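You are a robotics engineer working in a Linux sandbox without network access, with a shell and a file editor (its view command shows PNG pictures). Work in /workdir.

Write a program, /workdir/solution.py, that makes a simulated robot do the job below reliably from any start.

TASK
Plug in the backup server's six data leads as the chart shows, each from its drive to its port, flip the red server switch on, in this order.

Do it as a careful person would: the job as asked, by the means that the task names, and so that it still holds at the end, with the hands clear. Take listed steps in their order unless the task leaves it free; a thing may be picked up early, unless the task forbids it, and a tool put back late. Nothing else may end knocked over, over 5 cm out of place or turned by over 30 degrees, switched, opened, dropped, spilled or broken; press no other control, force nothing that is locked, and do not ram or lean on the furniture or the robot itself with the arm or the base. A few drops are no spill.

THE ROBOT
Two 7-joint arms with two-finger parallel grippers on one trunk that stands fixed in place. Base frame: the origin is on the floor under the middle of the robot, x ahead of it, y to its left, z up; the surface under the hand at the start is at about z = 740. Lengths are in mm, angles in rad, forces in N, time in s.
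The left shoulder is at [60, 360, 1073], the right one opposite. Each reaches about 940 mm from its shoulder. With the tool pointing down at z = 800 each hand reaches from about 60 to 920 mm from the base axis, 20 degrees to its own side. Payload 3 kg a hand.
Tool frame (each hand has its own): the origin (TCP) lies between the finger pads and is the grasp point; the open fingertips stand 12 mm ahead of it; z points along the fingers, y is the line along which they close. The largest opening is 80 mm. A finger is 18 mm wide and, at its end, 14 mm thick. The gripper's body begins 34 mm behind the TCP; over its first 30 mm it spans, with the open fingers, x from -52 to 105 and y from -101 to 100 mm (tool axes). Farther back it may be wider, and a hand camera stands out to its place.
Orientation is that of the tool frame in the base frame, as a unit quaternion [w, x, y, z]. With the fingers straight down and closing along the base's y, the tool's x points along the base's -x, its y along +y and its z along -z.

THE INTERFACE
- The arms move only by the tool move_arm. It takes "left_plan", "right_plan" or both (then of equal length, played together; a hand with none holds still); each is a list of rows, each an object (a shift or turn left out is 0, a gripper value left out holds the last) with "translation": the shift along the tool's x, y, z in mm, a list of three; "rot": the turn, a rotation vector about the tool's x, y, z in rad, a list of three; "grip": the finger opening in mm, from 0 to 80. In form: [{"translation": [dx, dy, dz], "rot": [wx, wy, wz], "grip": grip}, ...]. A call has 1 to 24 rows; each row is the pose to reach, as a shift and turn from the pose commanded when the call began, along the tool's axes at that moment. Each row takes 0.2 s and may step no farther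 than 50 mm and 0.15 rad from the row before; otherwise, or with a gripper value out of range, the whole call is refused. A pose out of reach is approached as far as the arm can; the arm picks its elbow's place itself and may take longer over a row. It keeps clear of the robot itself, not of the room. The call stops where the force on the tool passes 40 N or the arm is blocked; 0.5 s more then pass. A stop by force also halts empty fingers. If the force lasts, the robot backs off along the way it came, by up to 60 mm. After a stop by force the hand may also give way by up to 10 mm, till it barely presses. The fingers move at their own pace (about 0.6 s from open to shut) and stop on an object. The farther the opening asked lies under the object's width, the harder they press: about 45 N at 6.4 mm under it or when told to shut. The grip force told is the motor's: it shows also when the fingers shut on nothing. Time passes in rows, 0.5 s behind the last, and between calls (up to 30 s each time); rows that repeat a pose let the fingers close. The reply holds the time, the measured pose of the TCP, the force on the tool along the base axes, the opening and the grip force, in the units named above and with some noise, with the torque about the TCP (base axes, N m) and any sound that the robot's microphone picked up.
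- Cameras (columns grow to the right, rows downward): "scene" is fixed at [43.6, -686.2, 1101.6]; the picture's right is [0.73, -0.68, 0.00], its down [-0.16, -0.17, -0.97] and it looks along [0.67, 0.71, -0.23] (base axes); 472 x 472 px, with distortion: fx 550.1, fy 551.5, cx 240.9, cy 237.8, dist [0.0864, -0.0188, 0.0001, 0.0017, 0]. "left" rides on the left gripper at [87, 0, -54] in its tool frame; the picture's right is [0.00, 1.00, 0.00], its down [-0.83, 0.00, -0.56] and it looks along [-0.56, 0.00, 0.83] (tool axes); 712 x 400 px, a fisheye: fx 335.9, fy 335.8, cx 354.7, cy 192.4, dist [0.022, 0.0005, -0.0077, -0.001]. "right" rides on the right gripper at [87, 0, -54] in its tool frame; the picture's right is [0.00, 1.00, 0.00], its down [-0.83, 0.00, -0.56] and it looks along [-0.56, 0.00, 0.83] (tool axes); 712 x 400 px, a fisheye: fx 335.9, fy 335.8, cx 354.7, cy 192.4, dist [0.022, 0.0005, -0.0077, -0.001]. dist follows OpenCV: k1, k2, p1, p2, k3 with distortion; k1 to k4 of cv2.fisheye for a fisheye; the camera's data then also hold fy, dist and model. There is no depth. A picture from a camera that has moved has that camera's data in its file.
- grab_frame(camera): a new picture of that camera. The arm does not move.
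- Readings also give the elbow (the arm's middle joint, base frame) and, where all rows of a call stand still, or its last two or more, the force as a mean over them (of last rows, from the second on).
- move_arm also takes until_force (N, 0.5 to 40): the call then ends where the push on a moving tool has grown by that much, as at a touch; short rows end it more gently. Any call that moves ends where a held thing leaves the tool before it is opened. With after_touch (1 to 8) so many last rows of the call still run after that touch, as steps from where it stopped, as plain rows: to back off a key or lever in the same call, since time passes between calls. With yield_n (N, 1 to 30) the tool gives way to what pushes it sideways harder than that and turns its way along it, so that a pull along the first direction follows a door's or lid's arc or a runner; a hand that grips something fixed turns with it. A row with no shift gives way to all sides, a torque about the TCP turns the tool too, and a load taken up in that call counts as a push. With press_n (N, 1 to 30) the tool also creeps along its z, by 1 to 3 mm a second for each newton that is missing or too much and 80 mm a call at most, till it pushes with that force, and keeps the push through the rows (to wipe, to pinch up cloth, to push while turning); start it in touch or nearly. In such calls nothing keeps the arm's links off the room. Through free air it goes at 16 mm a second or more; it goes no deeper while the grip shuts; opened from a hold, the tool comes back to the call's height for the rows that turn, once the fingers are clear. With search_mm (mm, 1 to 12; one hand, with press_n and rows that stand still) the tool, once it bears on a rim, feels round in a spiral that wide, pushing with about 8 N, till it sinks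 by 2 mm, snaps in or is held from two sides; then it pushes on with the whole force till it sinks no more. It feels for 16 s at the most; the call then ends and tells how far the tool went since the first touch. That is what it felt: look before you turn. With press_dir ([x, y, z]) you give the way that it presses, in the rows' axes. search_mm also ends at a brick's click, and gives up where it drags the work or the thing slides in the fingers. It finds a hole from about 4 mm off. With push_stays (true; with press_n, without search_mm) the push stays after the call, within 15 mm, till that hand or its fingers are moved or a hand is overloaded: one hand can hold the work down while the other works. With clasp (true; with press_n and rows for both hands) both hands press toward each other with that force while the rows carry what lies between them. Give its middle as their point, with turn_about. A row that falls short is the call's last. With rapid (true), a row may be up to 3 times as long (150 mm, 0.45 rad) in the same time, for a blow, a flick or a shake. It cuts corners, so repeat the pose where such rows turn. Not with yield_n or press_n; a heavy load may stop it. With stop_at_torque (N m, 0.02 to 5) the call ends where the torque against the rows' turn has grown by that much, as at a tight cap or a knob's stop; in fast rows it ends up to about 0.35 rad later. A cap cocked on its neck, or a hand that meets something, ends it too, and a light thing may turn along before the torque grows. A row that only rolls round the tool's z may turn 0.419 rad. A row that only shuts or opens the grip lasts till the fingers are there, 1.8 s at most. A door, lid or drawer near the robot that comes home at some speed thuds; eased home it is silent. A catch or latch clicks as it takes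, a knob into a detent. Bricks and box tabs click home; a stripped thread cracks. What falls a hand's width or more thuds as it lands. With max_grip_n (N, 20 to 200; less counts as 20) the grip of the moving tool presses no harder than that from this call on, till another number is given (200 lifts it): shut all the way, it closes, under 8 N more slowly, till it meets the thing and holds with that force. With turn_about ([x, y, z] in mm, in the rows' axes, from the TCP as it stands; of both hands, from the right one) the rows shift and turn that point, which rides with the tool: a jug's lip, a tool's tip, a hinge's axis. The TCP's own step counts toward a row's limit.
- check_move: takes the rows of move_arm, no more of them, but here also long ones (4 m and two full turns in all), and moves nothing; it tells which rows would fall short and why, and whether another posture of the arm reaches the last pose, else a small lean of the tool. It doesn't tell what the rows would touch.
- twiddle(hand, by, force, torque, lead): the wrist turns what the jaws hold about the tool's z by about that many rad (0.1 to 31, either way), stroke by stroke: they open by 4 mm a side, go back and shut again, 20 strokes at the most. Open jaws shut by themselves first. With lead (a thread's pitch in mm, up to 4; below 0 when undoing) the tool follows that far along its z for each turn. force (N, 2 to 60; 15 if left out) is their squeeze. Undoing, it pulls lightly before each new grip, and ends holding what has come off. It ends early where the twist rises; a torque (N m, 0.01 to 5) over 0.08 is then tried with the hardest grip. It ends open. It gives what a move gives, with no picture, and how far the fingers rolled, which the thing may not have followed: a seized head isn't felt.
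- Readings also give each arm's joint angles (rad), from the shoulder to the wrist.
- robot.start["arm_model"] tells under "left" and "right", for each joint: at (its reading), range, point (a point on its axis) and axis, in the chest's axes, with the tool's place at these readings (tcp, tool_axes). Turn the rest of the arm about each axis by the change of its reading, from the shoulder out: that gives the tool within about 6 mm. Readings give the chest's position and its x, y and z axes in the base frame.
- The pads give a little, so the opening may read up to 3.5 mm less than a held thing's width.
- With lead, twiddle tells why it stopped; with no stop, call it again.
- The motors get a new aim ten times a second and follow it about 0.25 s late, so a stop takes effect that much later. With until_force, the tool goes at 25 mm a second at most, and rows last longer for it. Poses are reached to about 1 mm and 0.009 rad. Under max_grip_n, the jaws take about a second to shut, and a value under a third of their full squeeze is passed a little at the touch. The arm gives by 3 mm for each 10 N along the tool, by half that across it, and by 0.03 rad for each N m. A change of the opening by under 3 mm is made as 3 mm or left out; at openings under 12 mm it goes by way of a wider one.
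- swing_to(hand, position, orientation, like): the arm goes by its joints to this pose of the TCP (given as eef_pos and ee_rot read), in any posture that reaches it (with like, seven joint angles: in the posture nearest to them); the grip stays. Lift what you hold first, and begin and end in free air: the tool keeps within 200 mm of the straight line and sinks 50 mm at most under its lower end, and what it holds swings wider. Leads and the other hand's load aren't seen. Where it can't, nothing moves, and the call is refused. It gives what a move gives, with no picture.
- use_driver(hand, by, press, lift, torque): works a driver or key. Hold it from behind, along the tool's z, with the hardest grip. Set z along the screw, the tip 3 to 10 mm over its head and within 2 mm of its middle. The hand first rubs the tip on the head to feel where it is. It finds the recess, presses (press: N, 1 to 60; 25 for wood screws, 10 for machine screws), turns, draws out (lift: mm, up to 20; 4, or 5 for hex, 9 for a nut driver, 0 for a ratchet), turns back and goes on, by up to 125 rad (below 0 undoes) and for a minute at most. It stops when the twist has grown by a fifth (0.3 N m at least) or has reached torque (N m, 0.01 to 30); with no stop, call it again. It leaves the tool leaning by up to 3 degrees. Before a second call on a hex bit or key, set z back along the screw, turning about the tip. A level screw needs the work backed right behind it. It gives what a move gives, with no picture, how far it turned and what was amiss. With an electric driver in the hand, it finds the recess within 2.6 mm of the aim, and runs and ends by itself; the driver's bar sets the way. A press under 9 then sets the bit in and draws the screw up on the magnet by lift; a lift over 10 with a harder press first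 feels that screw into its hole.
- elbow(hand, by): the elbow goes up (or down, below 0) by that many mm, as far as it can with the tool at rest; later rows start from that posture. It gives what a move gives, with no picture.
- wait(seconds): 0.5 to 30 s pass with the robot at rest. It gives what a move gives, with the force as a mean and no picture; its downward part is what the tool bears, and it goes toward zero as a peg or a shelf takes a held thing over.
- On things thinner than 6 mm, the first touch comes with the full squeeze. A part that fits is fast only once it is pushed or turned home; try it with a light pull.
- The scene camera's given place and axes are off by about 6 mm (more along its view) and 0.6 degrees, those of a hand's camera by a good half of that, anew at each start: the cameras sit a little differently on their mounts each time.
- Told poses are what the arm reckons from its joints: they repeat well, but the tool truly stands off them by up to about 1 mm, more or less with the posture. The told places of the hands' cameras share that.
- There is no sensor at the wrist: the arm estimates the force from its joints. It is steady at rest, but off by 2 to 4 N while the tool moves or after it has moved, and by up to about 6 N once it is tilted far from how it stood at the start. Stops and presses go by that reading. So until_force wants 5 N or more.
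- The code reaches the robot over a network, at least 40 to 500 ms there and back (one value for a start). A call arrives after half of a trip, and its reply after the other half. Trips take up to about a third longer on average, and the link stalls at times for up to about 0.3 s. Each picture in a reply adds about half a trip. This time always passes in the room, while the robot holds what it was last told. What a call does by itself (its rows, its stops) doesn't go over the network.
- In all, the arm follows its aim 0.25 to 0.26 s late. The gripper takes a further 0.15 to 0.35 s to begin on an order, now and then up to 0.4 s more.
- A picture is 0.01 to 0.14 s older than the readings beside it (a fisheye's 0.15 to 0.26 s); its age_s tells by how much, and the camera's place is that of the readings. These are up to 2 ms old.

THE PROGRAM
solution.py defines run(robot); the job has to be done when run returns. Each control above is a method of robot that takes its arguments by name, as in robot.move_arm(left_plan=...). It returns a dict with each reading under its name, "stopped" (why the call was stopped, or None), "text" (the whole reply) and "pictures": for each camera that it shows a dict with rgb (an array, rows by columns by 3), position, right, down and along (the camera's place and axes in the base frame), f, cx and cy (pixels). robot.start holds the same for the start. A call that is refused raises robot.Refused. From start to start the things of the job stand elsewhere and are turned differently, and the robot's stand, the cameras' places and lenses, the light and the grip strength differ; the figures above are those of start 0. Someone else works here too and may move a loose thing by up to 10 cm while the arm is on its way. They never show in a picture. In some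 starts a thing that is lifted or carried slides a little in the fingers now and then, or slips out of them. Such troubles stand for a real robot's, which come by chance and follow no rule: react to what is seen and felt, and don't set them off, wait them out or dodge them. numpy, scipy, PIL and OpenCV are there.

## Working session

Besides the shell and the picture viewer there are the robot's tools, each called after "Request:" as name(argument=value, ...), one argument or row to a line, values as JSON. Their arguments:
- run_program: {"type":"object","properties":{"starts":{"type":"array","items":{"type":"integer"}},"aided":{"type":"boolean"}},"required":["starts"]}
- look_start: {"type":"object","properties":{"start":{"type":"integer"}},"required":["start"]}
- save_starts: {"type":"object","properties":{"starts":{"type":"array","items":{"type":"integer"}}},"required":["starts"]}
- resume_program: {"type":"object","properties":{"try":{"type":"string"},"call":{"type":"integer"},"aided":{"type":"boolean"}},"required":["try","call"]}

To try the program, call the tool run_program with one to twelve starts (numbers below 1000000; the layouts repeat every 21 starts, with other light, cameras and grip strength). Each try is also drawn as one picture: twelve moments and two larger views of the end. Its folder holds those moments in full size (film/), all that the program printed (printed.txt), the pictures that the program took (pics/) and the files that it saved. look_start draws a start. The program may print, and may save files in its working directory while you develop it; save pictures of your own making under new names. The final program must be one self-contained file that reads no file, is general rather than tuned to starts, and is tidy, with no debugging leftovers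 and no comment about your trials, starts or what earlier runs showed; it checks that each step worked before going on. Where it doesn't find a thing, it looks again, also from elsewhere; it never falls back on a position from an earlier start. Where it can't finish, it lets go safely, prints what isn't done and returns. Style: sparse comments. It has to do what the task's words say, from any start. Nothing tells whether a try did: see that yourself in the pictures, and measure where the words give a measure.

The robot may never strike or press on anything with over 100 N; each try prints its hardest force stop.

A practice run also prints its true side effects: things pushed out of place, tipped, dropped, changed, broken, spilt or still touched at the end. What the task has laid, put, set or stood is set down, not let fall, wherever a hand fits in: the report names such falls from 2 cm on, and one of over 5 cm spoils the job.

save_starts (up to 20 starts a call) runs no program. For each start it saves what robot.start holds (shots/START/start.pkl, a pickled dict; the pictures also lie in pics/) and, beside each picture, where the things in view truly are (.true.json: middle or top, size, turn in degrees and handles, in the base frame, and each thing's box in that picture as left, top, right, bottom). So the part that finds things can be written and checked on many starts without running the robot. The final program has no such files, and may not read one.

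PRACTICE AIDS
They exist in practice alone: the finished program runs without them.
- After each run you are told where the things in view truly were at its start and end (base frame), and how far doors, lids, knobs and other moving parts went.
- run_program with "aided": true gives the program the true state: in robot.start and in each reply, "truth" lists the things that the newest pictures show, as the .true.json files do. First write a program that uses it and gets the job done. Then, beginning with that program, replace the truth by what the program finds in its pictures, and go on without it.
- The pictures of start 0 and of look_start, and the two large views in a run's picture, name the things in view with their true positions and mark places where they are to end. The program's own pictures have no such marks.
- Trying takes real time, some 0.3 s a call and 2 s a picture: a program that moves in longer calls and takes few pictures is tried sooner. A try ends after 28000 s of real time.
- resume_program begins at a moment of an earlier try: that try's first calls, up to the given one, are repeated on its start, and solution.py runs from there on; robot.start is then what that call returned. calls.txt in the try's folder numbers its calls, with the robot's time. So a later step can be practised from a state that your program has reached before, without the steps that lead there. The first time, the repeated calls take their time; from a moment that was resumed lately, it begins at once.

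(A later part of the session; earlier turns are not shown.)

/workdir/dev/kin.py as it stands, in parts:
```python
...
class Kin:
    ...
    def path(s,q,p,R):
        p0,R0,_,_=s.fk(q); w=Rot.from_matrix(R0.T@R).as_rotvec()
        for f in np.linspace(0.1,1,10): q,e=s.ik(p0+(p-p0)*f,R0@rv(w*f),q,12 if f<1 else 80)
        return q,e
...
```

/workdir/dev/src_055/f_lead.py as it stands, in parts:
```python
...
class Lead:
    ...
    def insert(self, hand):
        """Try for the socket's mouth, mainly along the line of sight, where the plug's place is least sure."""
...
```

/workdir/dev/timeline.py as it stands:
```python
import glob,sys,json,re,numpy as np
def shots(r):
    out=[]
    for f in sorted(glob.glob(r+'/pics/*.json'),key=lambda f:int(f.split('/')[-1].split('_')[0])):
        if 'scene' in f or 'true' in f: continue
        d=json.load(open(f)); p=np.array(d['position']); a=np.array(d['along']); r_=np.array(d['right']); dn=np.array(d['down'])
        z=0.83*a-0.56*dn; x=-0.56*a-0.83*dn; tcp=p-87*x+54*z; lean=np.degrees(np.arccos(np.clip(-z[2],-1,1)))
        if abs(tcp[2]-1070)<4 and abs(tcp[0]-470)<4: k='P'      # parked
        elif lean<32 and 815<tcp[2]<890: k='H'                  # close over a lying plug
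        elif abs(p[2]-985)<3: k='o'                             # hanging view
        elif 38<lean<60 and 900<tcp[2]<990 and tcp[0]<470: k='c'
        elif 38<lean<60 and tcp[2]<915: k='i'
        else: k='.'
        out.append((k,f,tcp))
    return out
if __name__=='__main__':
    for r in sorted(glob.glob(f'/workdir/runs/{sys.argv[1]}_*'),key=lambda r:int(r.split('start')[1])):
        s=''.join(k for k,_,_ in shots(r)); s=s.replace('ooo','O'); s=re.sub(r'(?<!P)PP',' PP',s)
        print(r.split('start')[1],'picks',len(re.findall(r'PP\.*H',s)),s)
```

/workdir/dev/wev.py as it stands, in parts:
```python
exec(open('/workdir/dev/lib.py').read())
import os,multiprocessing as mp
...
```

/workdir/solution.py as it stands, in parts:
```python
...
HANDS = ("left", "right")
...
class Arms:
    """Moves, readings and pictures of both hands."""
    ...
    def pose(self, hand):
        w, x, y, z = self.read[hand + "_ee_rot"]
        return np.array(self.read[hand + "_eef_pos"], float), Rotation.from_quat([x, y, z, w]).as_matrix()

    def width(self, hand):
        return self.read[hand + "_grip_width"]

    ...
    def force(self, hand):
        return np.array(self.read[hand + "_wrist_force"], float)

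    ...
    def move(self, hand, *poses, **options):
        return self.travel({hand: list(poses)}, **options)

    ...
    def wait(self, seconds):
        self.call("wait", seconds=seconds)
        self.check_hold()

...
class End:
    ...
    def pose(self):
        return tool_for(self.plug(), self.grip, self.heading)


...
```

View /workdir/v/end0.png

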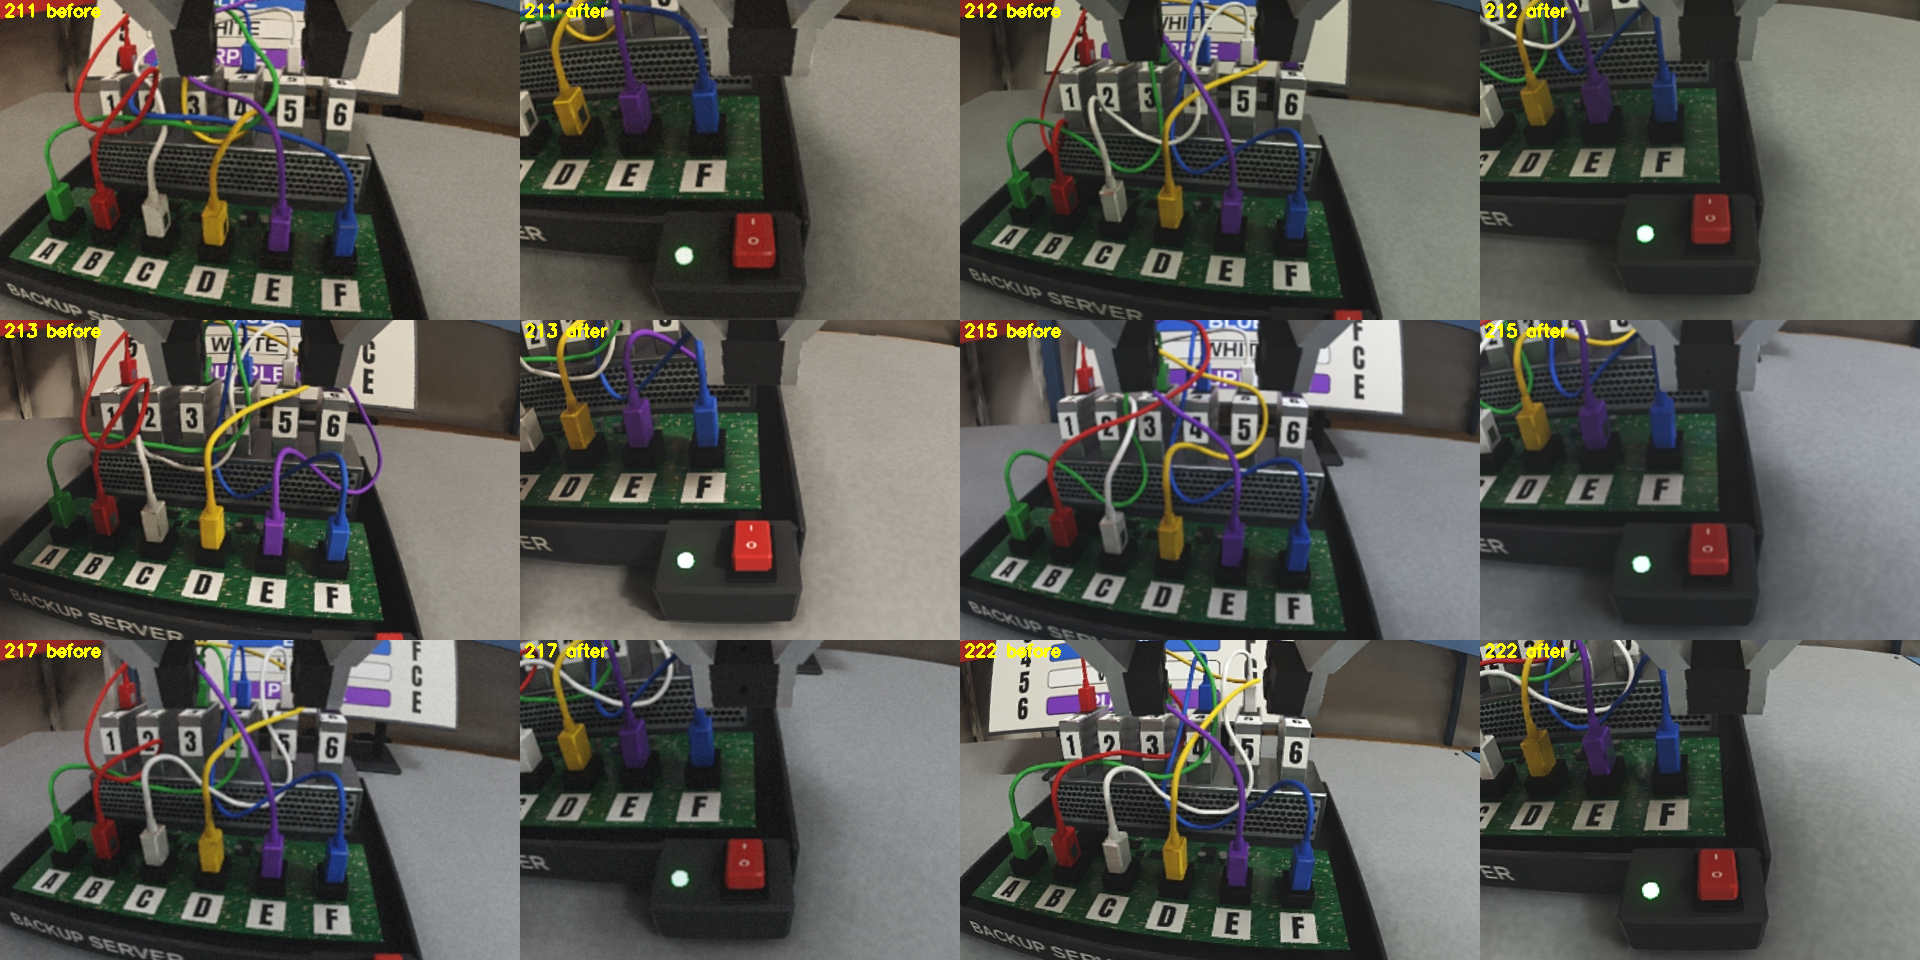

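View /workdir/v/end1.png

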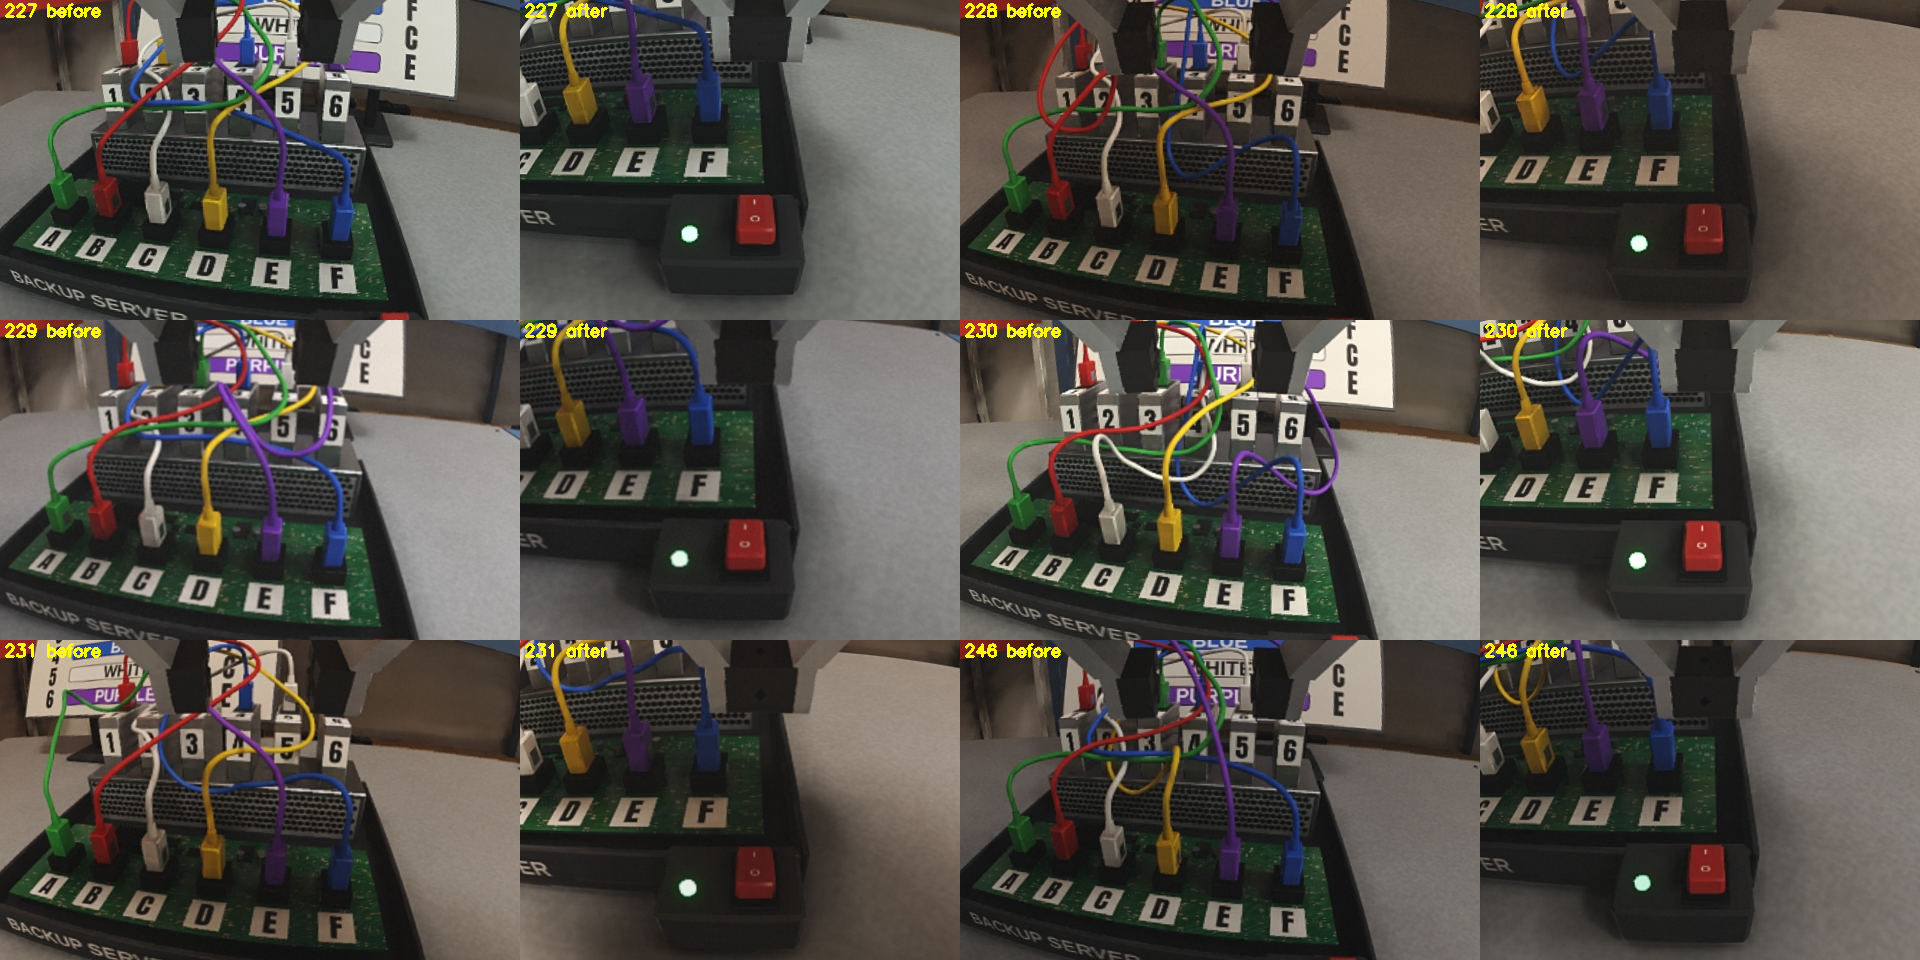

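View /workdir/v/a.png

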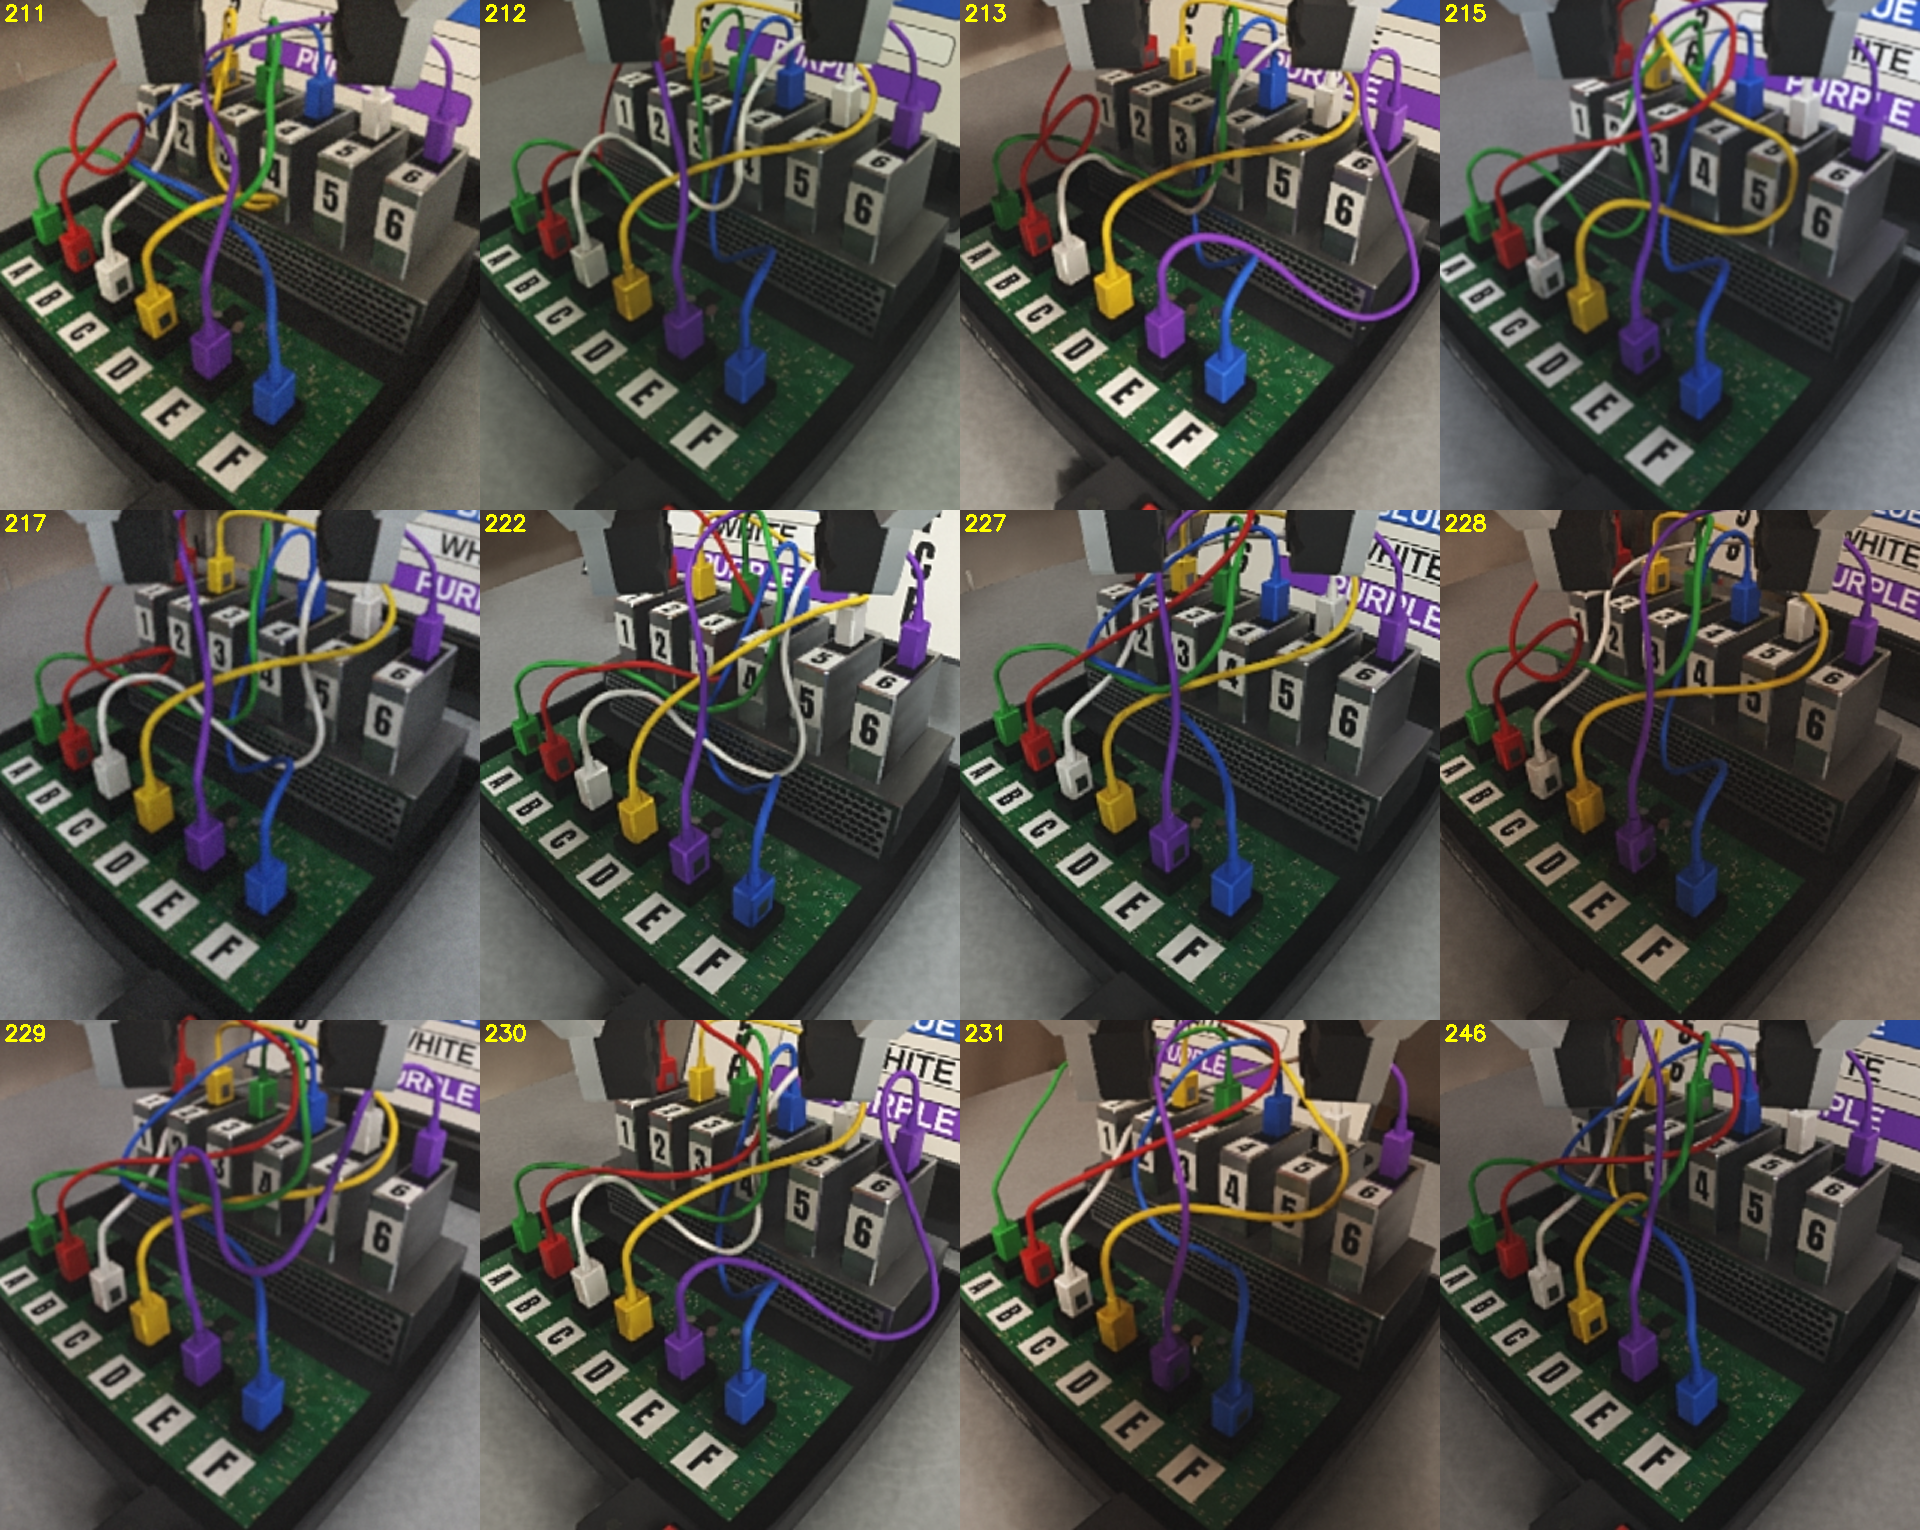

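View /workdir/runs/055_start231/film.png

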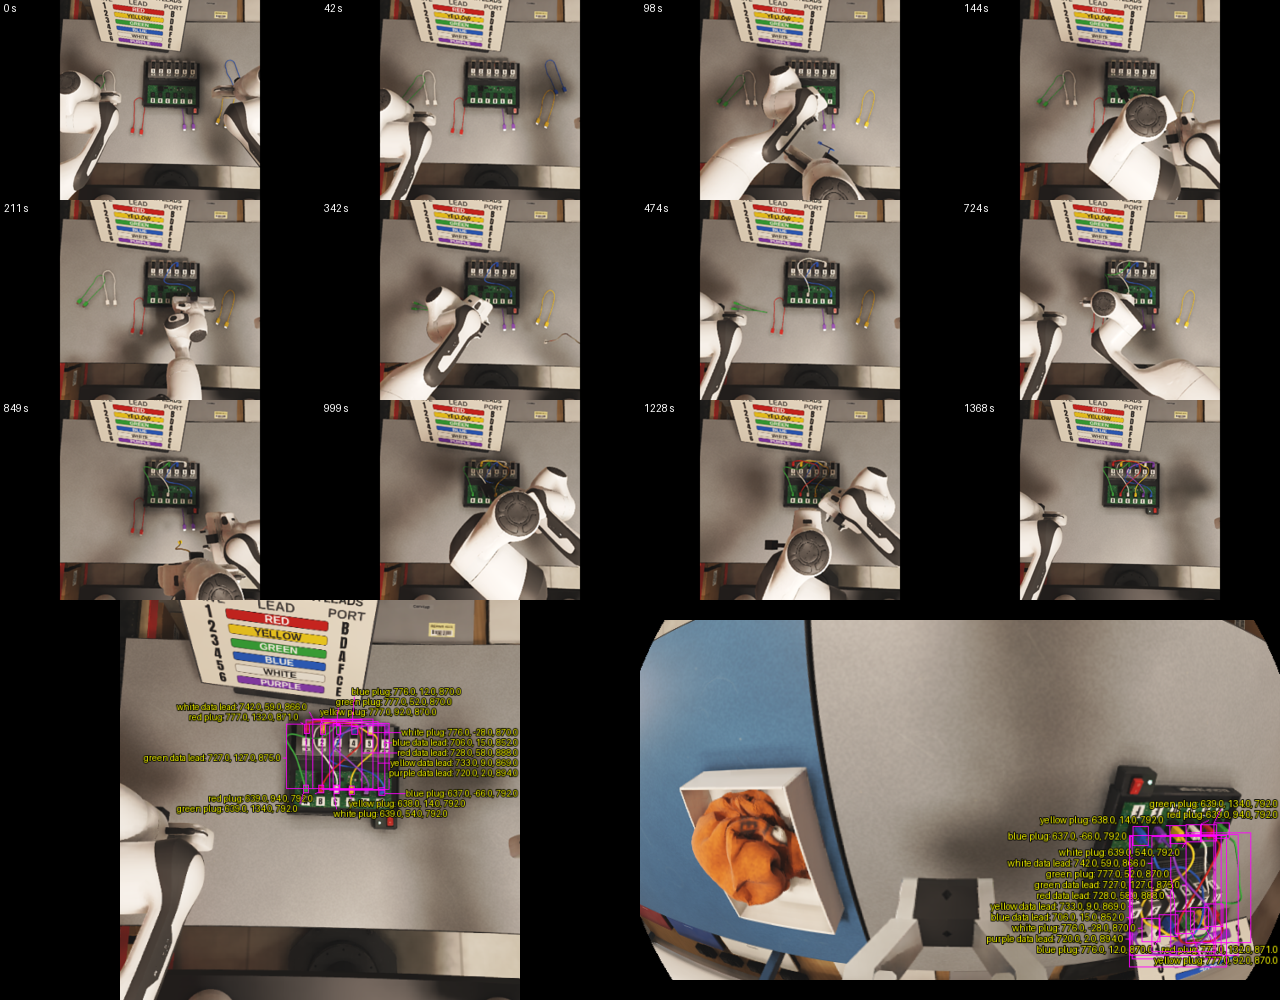

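```bash
cd /workdir; tail -22 runs/055_start212/calls.txt | cut -c1-200; python3 - <<'EOF'
import cv2
print(cv2.imread('runs/055_start212/film/11_1196s.png').shape, cv2.imread('runs/055_start212/film.png').shape)
EOF
```

```text
710 1148.6 s move_arm
711 1161.0 s move_arm
712 1163.9 s swing_to
713 1167.0 s move_arm
714 1167.1 s grab_frame
715 1169.2 s move_arm
716 1169.4 s grab_frame
717 1171.3 s move_arm
718 1171.5 s grab_frame
719 1173.8 s swing_to
720 1176.5 s move_arm
721 1176.6 s grab_frame
722 1178.7 s move_arm
723 1178.9 s grab_frame
724 1180.8 s move_arm
725 1181.0 s grab_frame
726 1183.1 s swing_to
727 1189.5 s move_arm
728 1191.8 s move_arm
729 1193.9 s move_arm
730 1194.0 s grab_frame
731 1196.3 s swing_to
(400, 640, 3) (1000, 1280, 3)
```

```bash
cd /workdir; cat > /tmp/hs.py <<'EOF'
import sys; sys.path.insert(0,'/workdir/dev')
from timeline import *
import cv2
def mont(ims,cols,out):
    while len(ims)%cols: ims.append(np.zeros_like(ims[0]))
    cv2.imwrite(out,np.vstack([np.hstack(ims[i:i+cols]) for i in range(0,len(ims),cols)]))
r=sys.argv[1]; sh=shots('/workdir/runs/'+r); s=''.join(k for k,_,_ in sh)
m=max(re.finditer('H+',s),key=lambda m:len(m.group())); idx=list(range(m.start(),m.end()))
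nxt=s.find('H',m.end())
if len(sys.argv)>2: idx+= [nxt]
ims=[]
for i in idx:
    f=sh[i][1][:-5]+'.png'; im=np.ascontiguousarray(cv2.imread(f)[::-1,::-1]); cv2.putText(im,f.split('/')[-1]+str(sh[i][2].round()),(5,16),0,0.5,(0,255,255),1); ims.append(im[:, 100:612])
mont(ims,4 if len(ims)>6 else 3,'/workdir/v/b.png')
EOF
python3 /tmp/hs.py 055_start231 1
cat > /tmp/rk.py <<'EOF'
import glob,cv2,numpy as np
rows=[]
for s in (212,230,231,213):
    fs=sorted(glob.glob(f'/workdir/runs/055_start{s}/film/*.png'))
    r=[]
    for f in (fs[1],fs[-1]):
        im=cv2.imread(f); h=im.shape[0]
        r.append(im)
    rows.append(r); print(s,[i.shape for i in r])
    d=abs(r[0].astype(int)-r[1]).sum(2) if r[0].shape==r[1].shape else None
cv2.imwrite('/workdir/v/c.png',np.vstack([np.hstack([cv2.resize(i,(640,400)) if i.shape[1]!=i.shape[0] else np.pad(i,((0,0),(0,640-i.shape[1]),(0,0)))[:400] for i in r]) for r in rows]))
EOF
python3 /tmp/rk.py
```

```text
212 [(400, 640, 3), (400, 640, 3)]
230 [(400, 640, 3), (400, 640, 3)]
231 [(400, 640, 3), (400, 640, 3)]
213 [(400, 640, 3), (400, 640, 3)]
```

View /workdir/v/b.png

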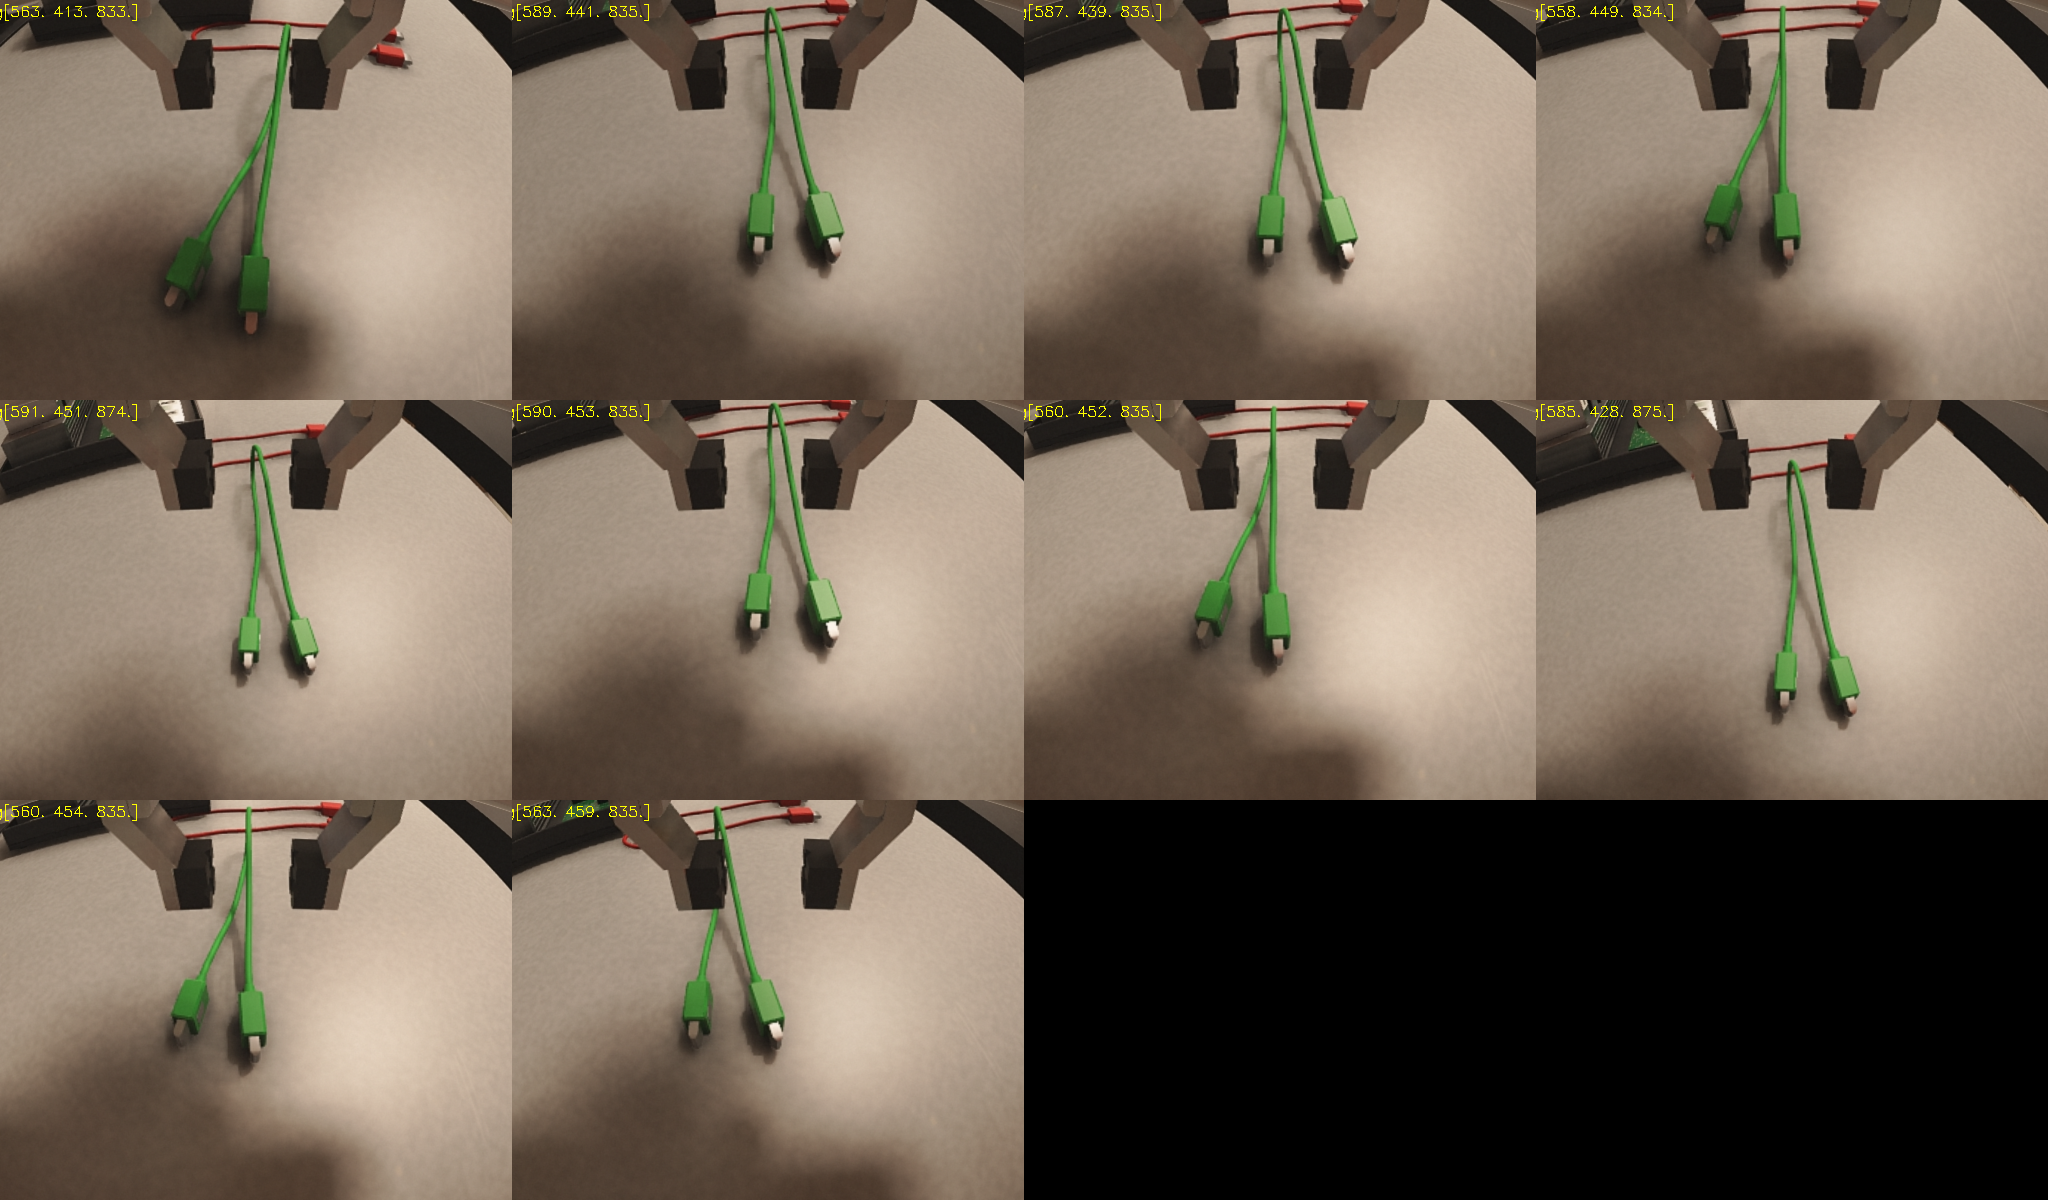

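View /workdir/v/c.png

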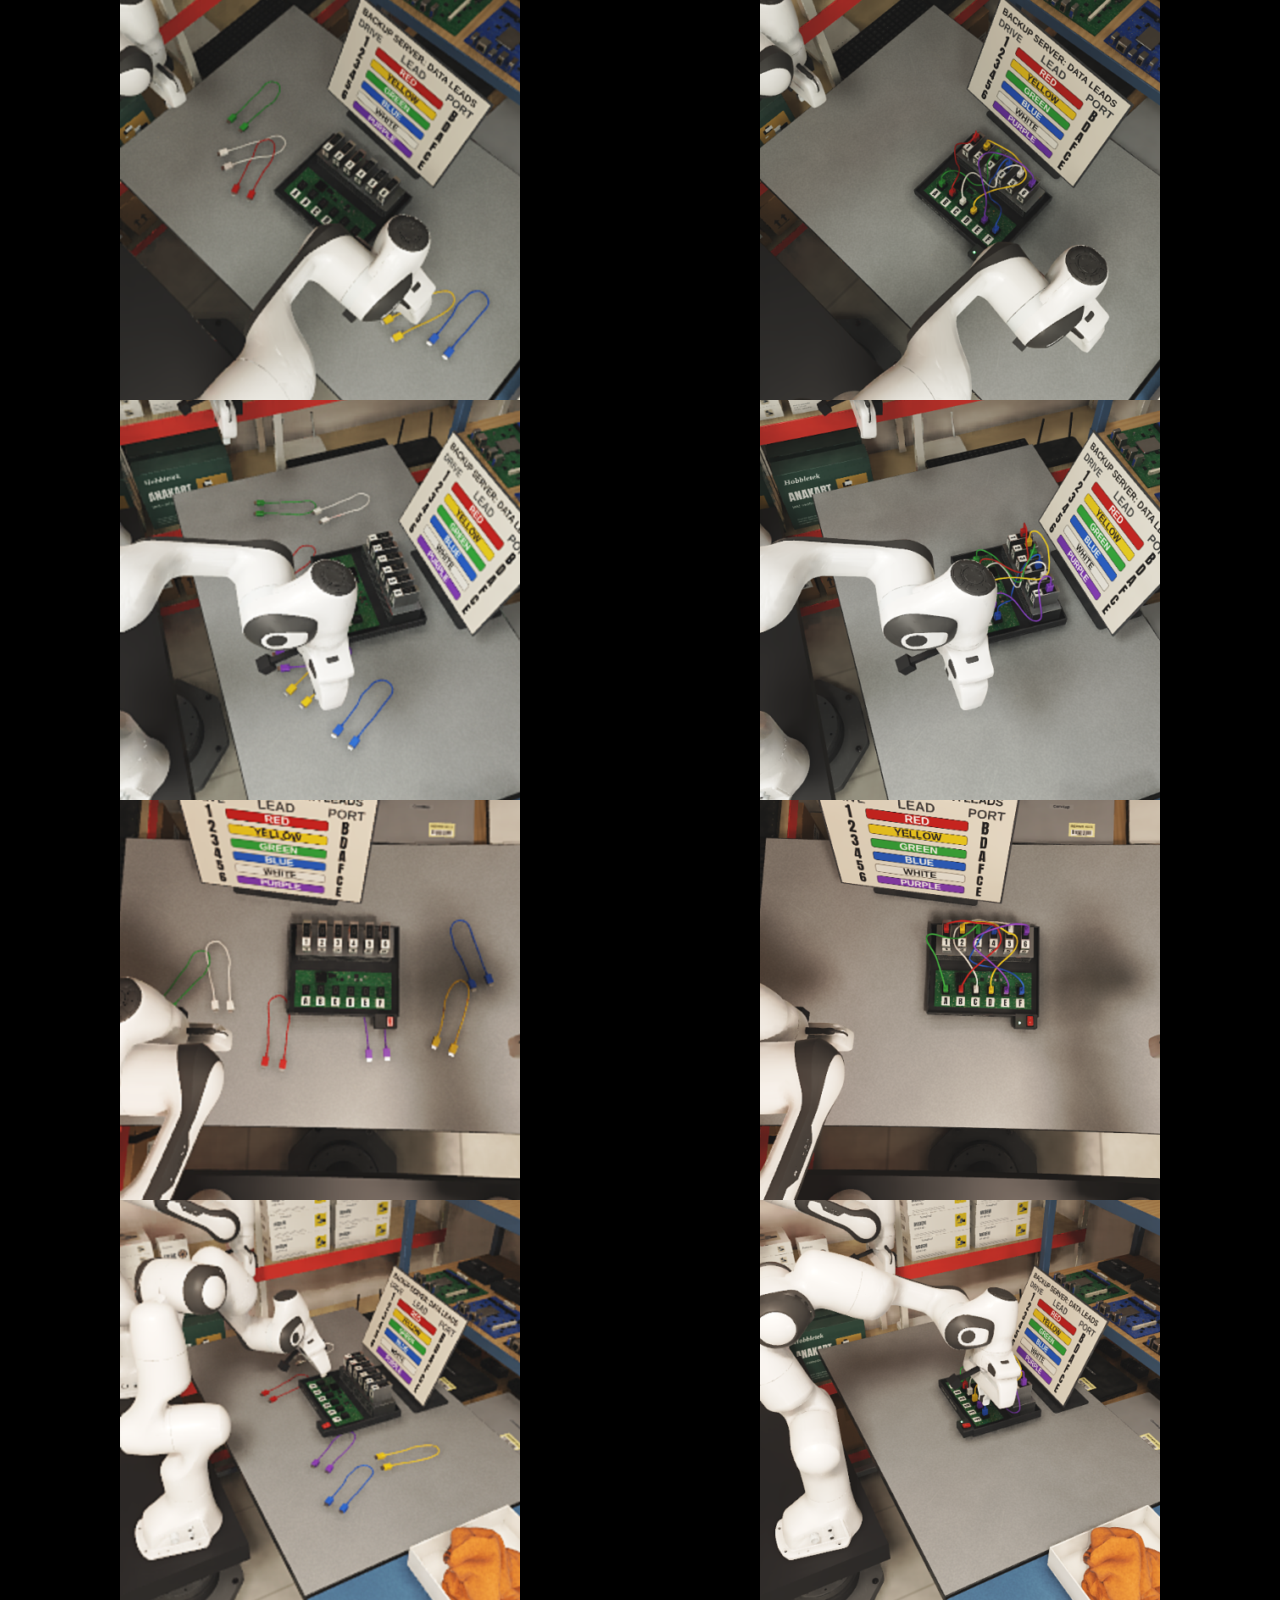

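```bash
cd /workdir; python3 - <<'EOF'
import sys; sys.path.insert(0,'/workdir/dev')
from timeline import *
for r in ('055_start231','055_start227','055_start211'):
    sh=shots('runs/'+r); s=''.join(k for k,_,_ in sh)
    m=max(re.finditer('H+',s),key=lambda m:len(m.group()))
    print(r,[(sh[i][1].split('/')[-1][:-5],sh[i][2].round().tolist()) for i in range(m.start(),m.end())])
EOF
sed -n 255,345p runs/055_start231/calls.txt | awk '{printf "%s %s %s | ", $1,$2,$4} NR%6==0{print ""}'; cat dev/full.py | head -80; cat dev/build.sh
```

```text
055_start231 [('317_left', [563.0, 413.0, 833.0]), ('320_left', [589.0, 441.0, 835.0]), ('326_left', [587.0, 439.0, 835.0]), ('329_left', [558.0, 449.0, 834.0]), ('333_left', [591.0, 451.0, 874.0]), ('339_left', [590.0, 453.0, 835.0]), ('342_left', [560.0, 452.0, 835.0]), ('345_left', [585.0, 428.0, 875.0]), ('348_left', [560.0, 454.0, 835.0])]
055_start227 [('599_left', [570.0, 139.0, 833.0]), ('602_left', [551.0, 166.0, 835.0]), ('608_left', [551.0, 167.0, 835.0]), ('611_left', [580.0, 162.0, 833.0]), ('618_left', [582.0, 162.0, 834.0])]
055_start211 [('453_right', [449.0, -238.0, 833.0]), ('456_right', [464.0, -282.0, 833.0]), ('459_right', [448.0, -238.0, 873.0]), ('462_right', [464.0, -282.0, 833.0])]
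255 436.2 move_arm | 256 436.5 grab_frame | 257 438.2 move_arm | 258 440.0 move_arm | 259 442.4 move_arm | 260 443.6 move_arm | 
261 449.0 move_arm | 262 450.2 move_arm | 263 452.4 move_arm | 264 465.1 move_arm | 265 469.7 swing_to | 266 470.0 check_move | 
267 471.0 swing_to | 268 472.0 swing_to | 269 472.3 grab_frame | 270 473.6 grab_frame | 271 474.9 check_move | 272 478.1 swing_to | 
273 479.1 move_arm | 274 481.3 move_arm | 275 481.6 grab_frame | 276 483.1 check_move | 277 484.9 move_arm | 278 485.2 grab_frame | 
279 486.6 check_move | 280 488.2 move_arm | 281 490.3 move_arm | 282 491.7 move_arm | 283 493.3 move_arm | 284 493.6 grab_frame | 
285 495.1 check_move | 286 496.5 move_arm | 287 496.8 grab_frame | 288 498.1 check_move | 289 499.8 move_arm | 290 500.1 grab_frame | 
291 501.5 check_move | 292 503.5 move_arm | 293 505.5 move_arm | 294 506.9 move_arm | 295 508.5 move_arm | 296 508.8 grab_frame | 
297 510.3 check_move | 298 511.7 move_arm | 299 512.0 grab_frame | 300 513.4 check_move | 301 515.0 move_arm | 302 515.3 grab_frame | 
303 516.8 check_move | 304 518.4 move_arm | 305 518.7 grab_frame | 306 520.2 check_move | 307 521.8 move_arm | 308 523.9 move_arm | 
309 525.3 move_arm | 310 526.9 move_arm | 311 540.2 move_arm | 312 543.6 swing_to | 313 545.0 move_arm | 314 546.6 move_arm | 
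315 547.6 swing_to | 316 548.0 check_move | 317 549.0 swing_to | 318 550.0 swing_to | 319 550.3 grab_frame | 320 551.5 grab_frame | 
321 554.1 swing_to | 322 555.1 move_arm | 323 555.4 grab_frame | 324 557.8 swing_to | 325 559.3 swing_to | 326 560.3 move_arm | 
327 560.6 grab_frame | 328 563.0 swing_to | 329 565.5 swing_to | 330 566.5 move_arm | 331 566.8 grab_frame | 332 570.0 swing_to | 
333 572.4 swing_to | 334 573.4 move_arm | 335 573.7 grab_frame | 336 577.7 swing_to | 337 579.9 swing_to | 338 580.9 move_arm | 
339 581.2 grab_frame | 340 584.4 swing_to | 341 587.4 swing_to | 342 588.4 move_arm | 343 588.8 grab_frame | 344 591.9 swing_to | 
345 593.3 check_move | _sw=Room.switch_on
def _switch(self):
    r=_sw(self)
    if self.arms.robot.start.get('truth'):
        with suppress(Setback):
            self.view_from('left',np.array([400.,450,1200]),np.array([900.,600,1100]),straight=False)
            sc=self.arms.robot.start['pictures']['scene']; eye=np.array(sc['position']); mid=self.server(60,0,820)
            p=mid+unit(eye-mid)*330; p[2]=max(p[2]-90,900)
            self.arms.swing('right',(p,attitude(0)),rest=0)
            self.arms.robot.grab_frame(camera='scene')
            self.view_from('right',*self.server((-170,-170,850),(-60,-330,760)),straight=False)
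            print('switch truth',[t.get('now') for t in things('red server switch')],len(TRUTH[0])); self.park(*HANDS)
    return r
Room.switch_on=_switch
_run=run
def run(robot):
    try: _run(robot)
    except Exception: print(_tb.format_exc()[-900:])
#!/bin/bash
cd /workdir; cat src/*.py dev/rec.py "$@" > solution.py; python3 -m py_compile solution.py
```

```bash
cd /workdir; cat src/*.py > solution.py; cat >> solution.py <<'EOF'
def run(robot):
    print(robot.start['text'][:900])
    a=Arms.__new__(Arms); a.robot=robot; a.read=robot.start; a.aim={h:a.pose(h) for h in HANDS}; a.gripped={}; a.sounds=[]
    robot.grab_frame(camera='left'); robot.grab_frame(camera='scene')
    a.wait(1); print(a.pose('left')[0],a.force('left'),a.width('left'),a.read['left_joint angles'],a.read['left_elbow'])
    for i in range(8):
        p,R=a.aim['left']
        if p[2]<755: break
        a.move('left',(p-3*Z,R),rest=2,must=False); print(a.pose('left')[0],a.force('left'),a.read['left_torque'],a.read['stopped'])
    robot.grab_frame(camera='left')
EOF
```

```text
(no output)
```

Request:
resume_program(
  try="055_start231",
  call=281,
)

```text
start 231: the program ran to its end; ended at 501 s after 9 calls; force stops 0; side effects: nas green lead b is still touched; picture: runs/056_start231/film.png
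truly, at the start (base frame, mm): red data lead middle [552.0, 209.0, 743.0]; red plug middle [449.0, 239.0, 746.0], turned -98.0 degrees; red plug middle [442.0, 192.0, 746.0], turned -98.0 degrees; yellow data lead middle [603.0, -272.0, 743.0]; yellow plug middle [510.0, -216.0, 746.0], turned -112.0 degrees; yellow plug middle [493.0, -261.0, 746.0], turned -112.0 degrees; green data lead middle [682.0, 455.0, 744.0]; green plug middle [603.0, 533.0, 746.0], turned -125.0 degrees; green plug middle [587.0, 499.0, 746.0], turned -128.0 degrees; blue data lead middle [778.0, -306.0, 743.0]; blue plug middle [669.0, -317.0, 746.0], turned -71.0 degrees; blue plug middle [684.0, -363.0, 746.0], turned -71.0 degrees; white data lead middle [703.0, 378.0, 744.0]; white plug middle [597.0, 381.0, 746.0], turned -78.0 degrees; white plug middle [597.0, 341.0, 746.0], turned -84.0 degrees; purple data lead middle [582.0, -53.0, 743.0]
truly, at the end (base frame, mm): red data lead middle [552.0, 209.0, 743.0]; red plug middle [449.0, 239.0, 746.0], turned -98.0 degrees; red plug middle [442.0, 192.0, 746.0], turned -98.0 degrees; yellow data lead middle [603.0, -272.0, 743.0]; yellow plug middle [510.0, -216.0, 746.0], turned -112.0 degrees; yellow plug middle [493.0, -261.0, 746.0], turned -112.0 degrees; green data lead middle [556.0, 344.0, 759.0]; green plug middle [593.0, 441.0, 748.0], turned -148.0 degrees; green plug middle [559.0, 452.0, 749.0], turned -2.0 degrees; blue data lead middle [706.0, 15.0, 853.0]; blue plug middle [637.0, -66.0, 792.0], turned 180.0 degrees; blue plug middle [776.0, 12.0, 870.0], turned 0.0 degrees; white data lead middle [740.0, 55.0, 877.0]; white plug middle [638.0, 54.0, 792.0], turned 180.0 degrees; white plug middle [776.0, -28.0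, 870.0], turned 0.0 degrees; purple data lead middle [582.0, -53.0, 743.0]
time: 490.6
left_eef_pos: [588.5, 439.9, 769.0]
left_ee_rot: [-0.001, 0.791, 0.612, -0.001]
left_wrist_force: [2.1, -0.7, 1.5]
left_torque: [-0.05, 0.27, -0.01]
left_grip_width: 25.1
left_grasp_force: 0.1
left_joint angles: [-0.192, 0.529, 0.035, 2.241, -0.051, 0.372, -1.937]
left_elbow: [286.9, 400.9, 1304.0]
right_eef_pos: [469.9, -349.8, 1070.3]
right_ee_rot: [-0.07, -0.001, 0.998, 0.001]
right_wrist_force: [1.9, 2.7, -0.4]
right_torque: [-0.18, 0.08, -0.17]
right_grip_width: 30.2
right_grasp_force: 0.1
right_joint angles: [0.023, -0.332, 0.0, 2.402, 0.005, 1.211, 0.019]
right_elbow: [34.9, -361.1, 1399.2]
left joints allow a turn about the tool's z of: [2.443, -4.712]
chest position: [0.0, -0.1, 1073.2]
chest axes: [[1.0, 0.0, 0.0], [0.0, 1.0, 0.0], [0.0, 0.0, 1.0]]
stopped in row 6 (left hand): the force on the tool changed by as much as was asked; the commanded pose now lies on the
[588.5 439.9 769.1] [ 2.  -0.7  1.9] 25.2 [-0.192, 0.529, 0.035, 2.243, -0.051, 0.37, -1.939] [286.9, 400.9, 1304.0]
[588.5 439.9 769. ] [ 2.2 -0.7  6.9] [-0.01, 0.47, -0.02] None
[589.  440.1 769.1] [ 0.4 -0.1 13.9] [-0.05, 0.52, 0.07] None
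[589.7 439.8 768.8] [-0.2 -0.4 20.5] [0.0, 0.69, 0.13] None
[590.1 439.8 768.7] [-0.4 -0.1 26.6] [0.04, 0.83, 0.13] None
[592.2 439.9 768.8] [ 2.1 -0.2 32.9] [0.03, 1.11, 0.01] None
```

```bash
cd /workdir; cp dev/solution_055.py solution.py; ls runs | tail -2; ls runs/056*/pics | tail
```

```text
055_start246
056_start231
323_left.json
323_left.png
324_scene.json
324_scene.png
331_left.json
331_left.png
```

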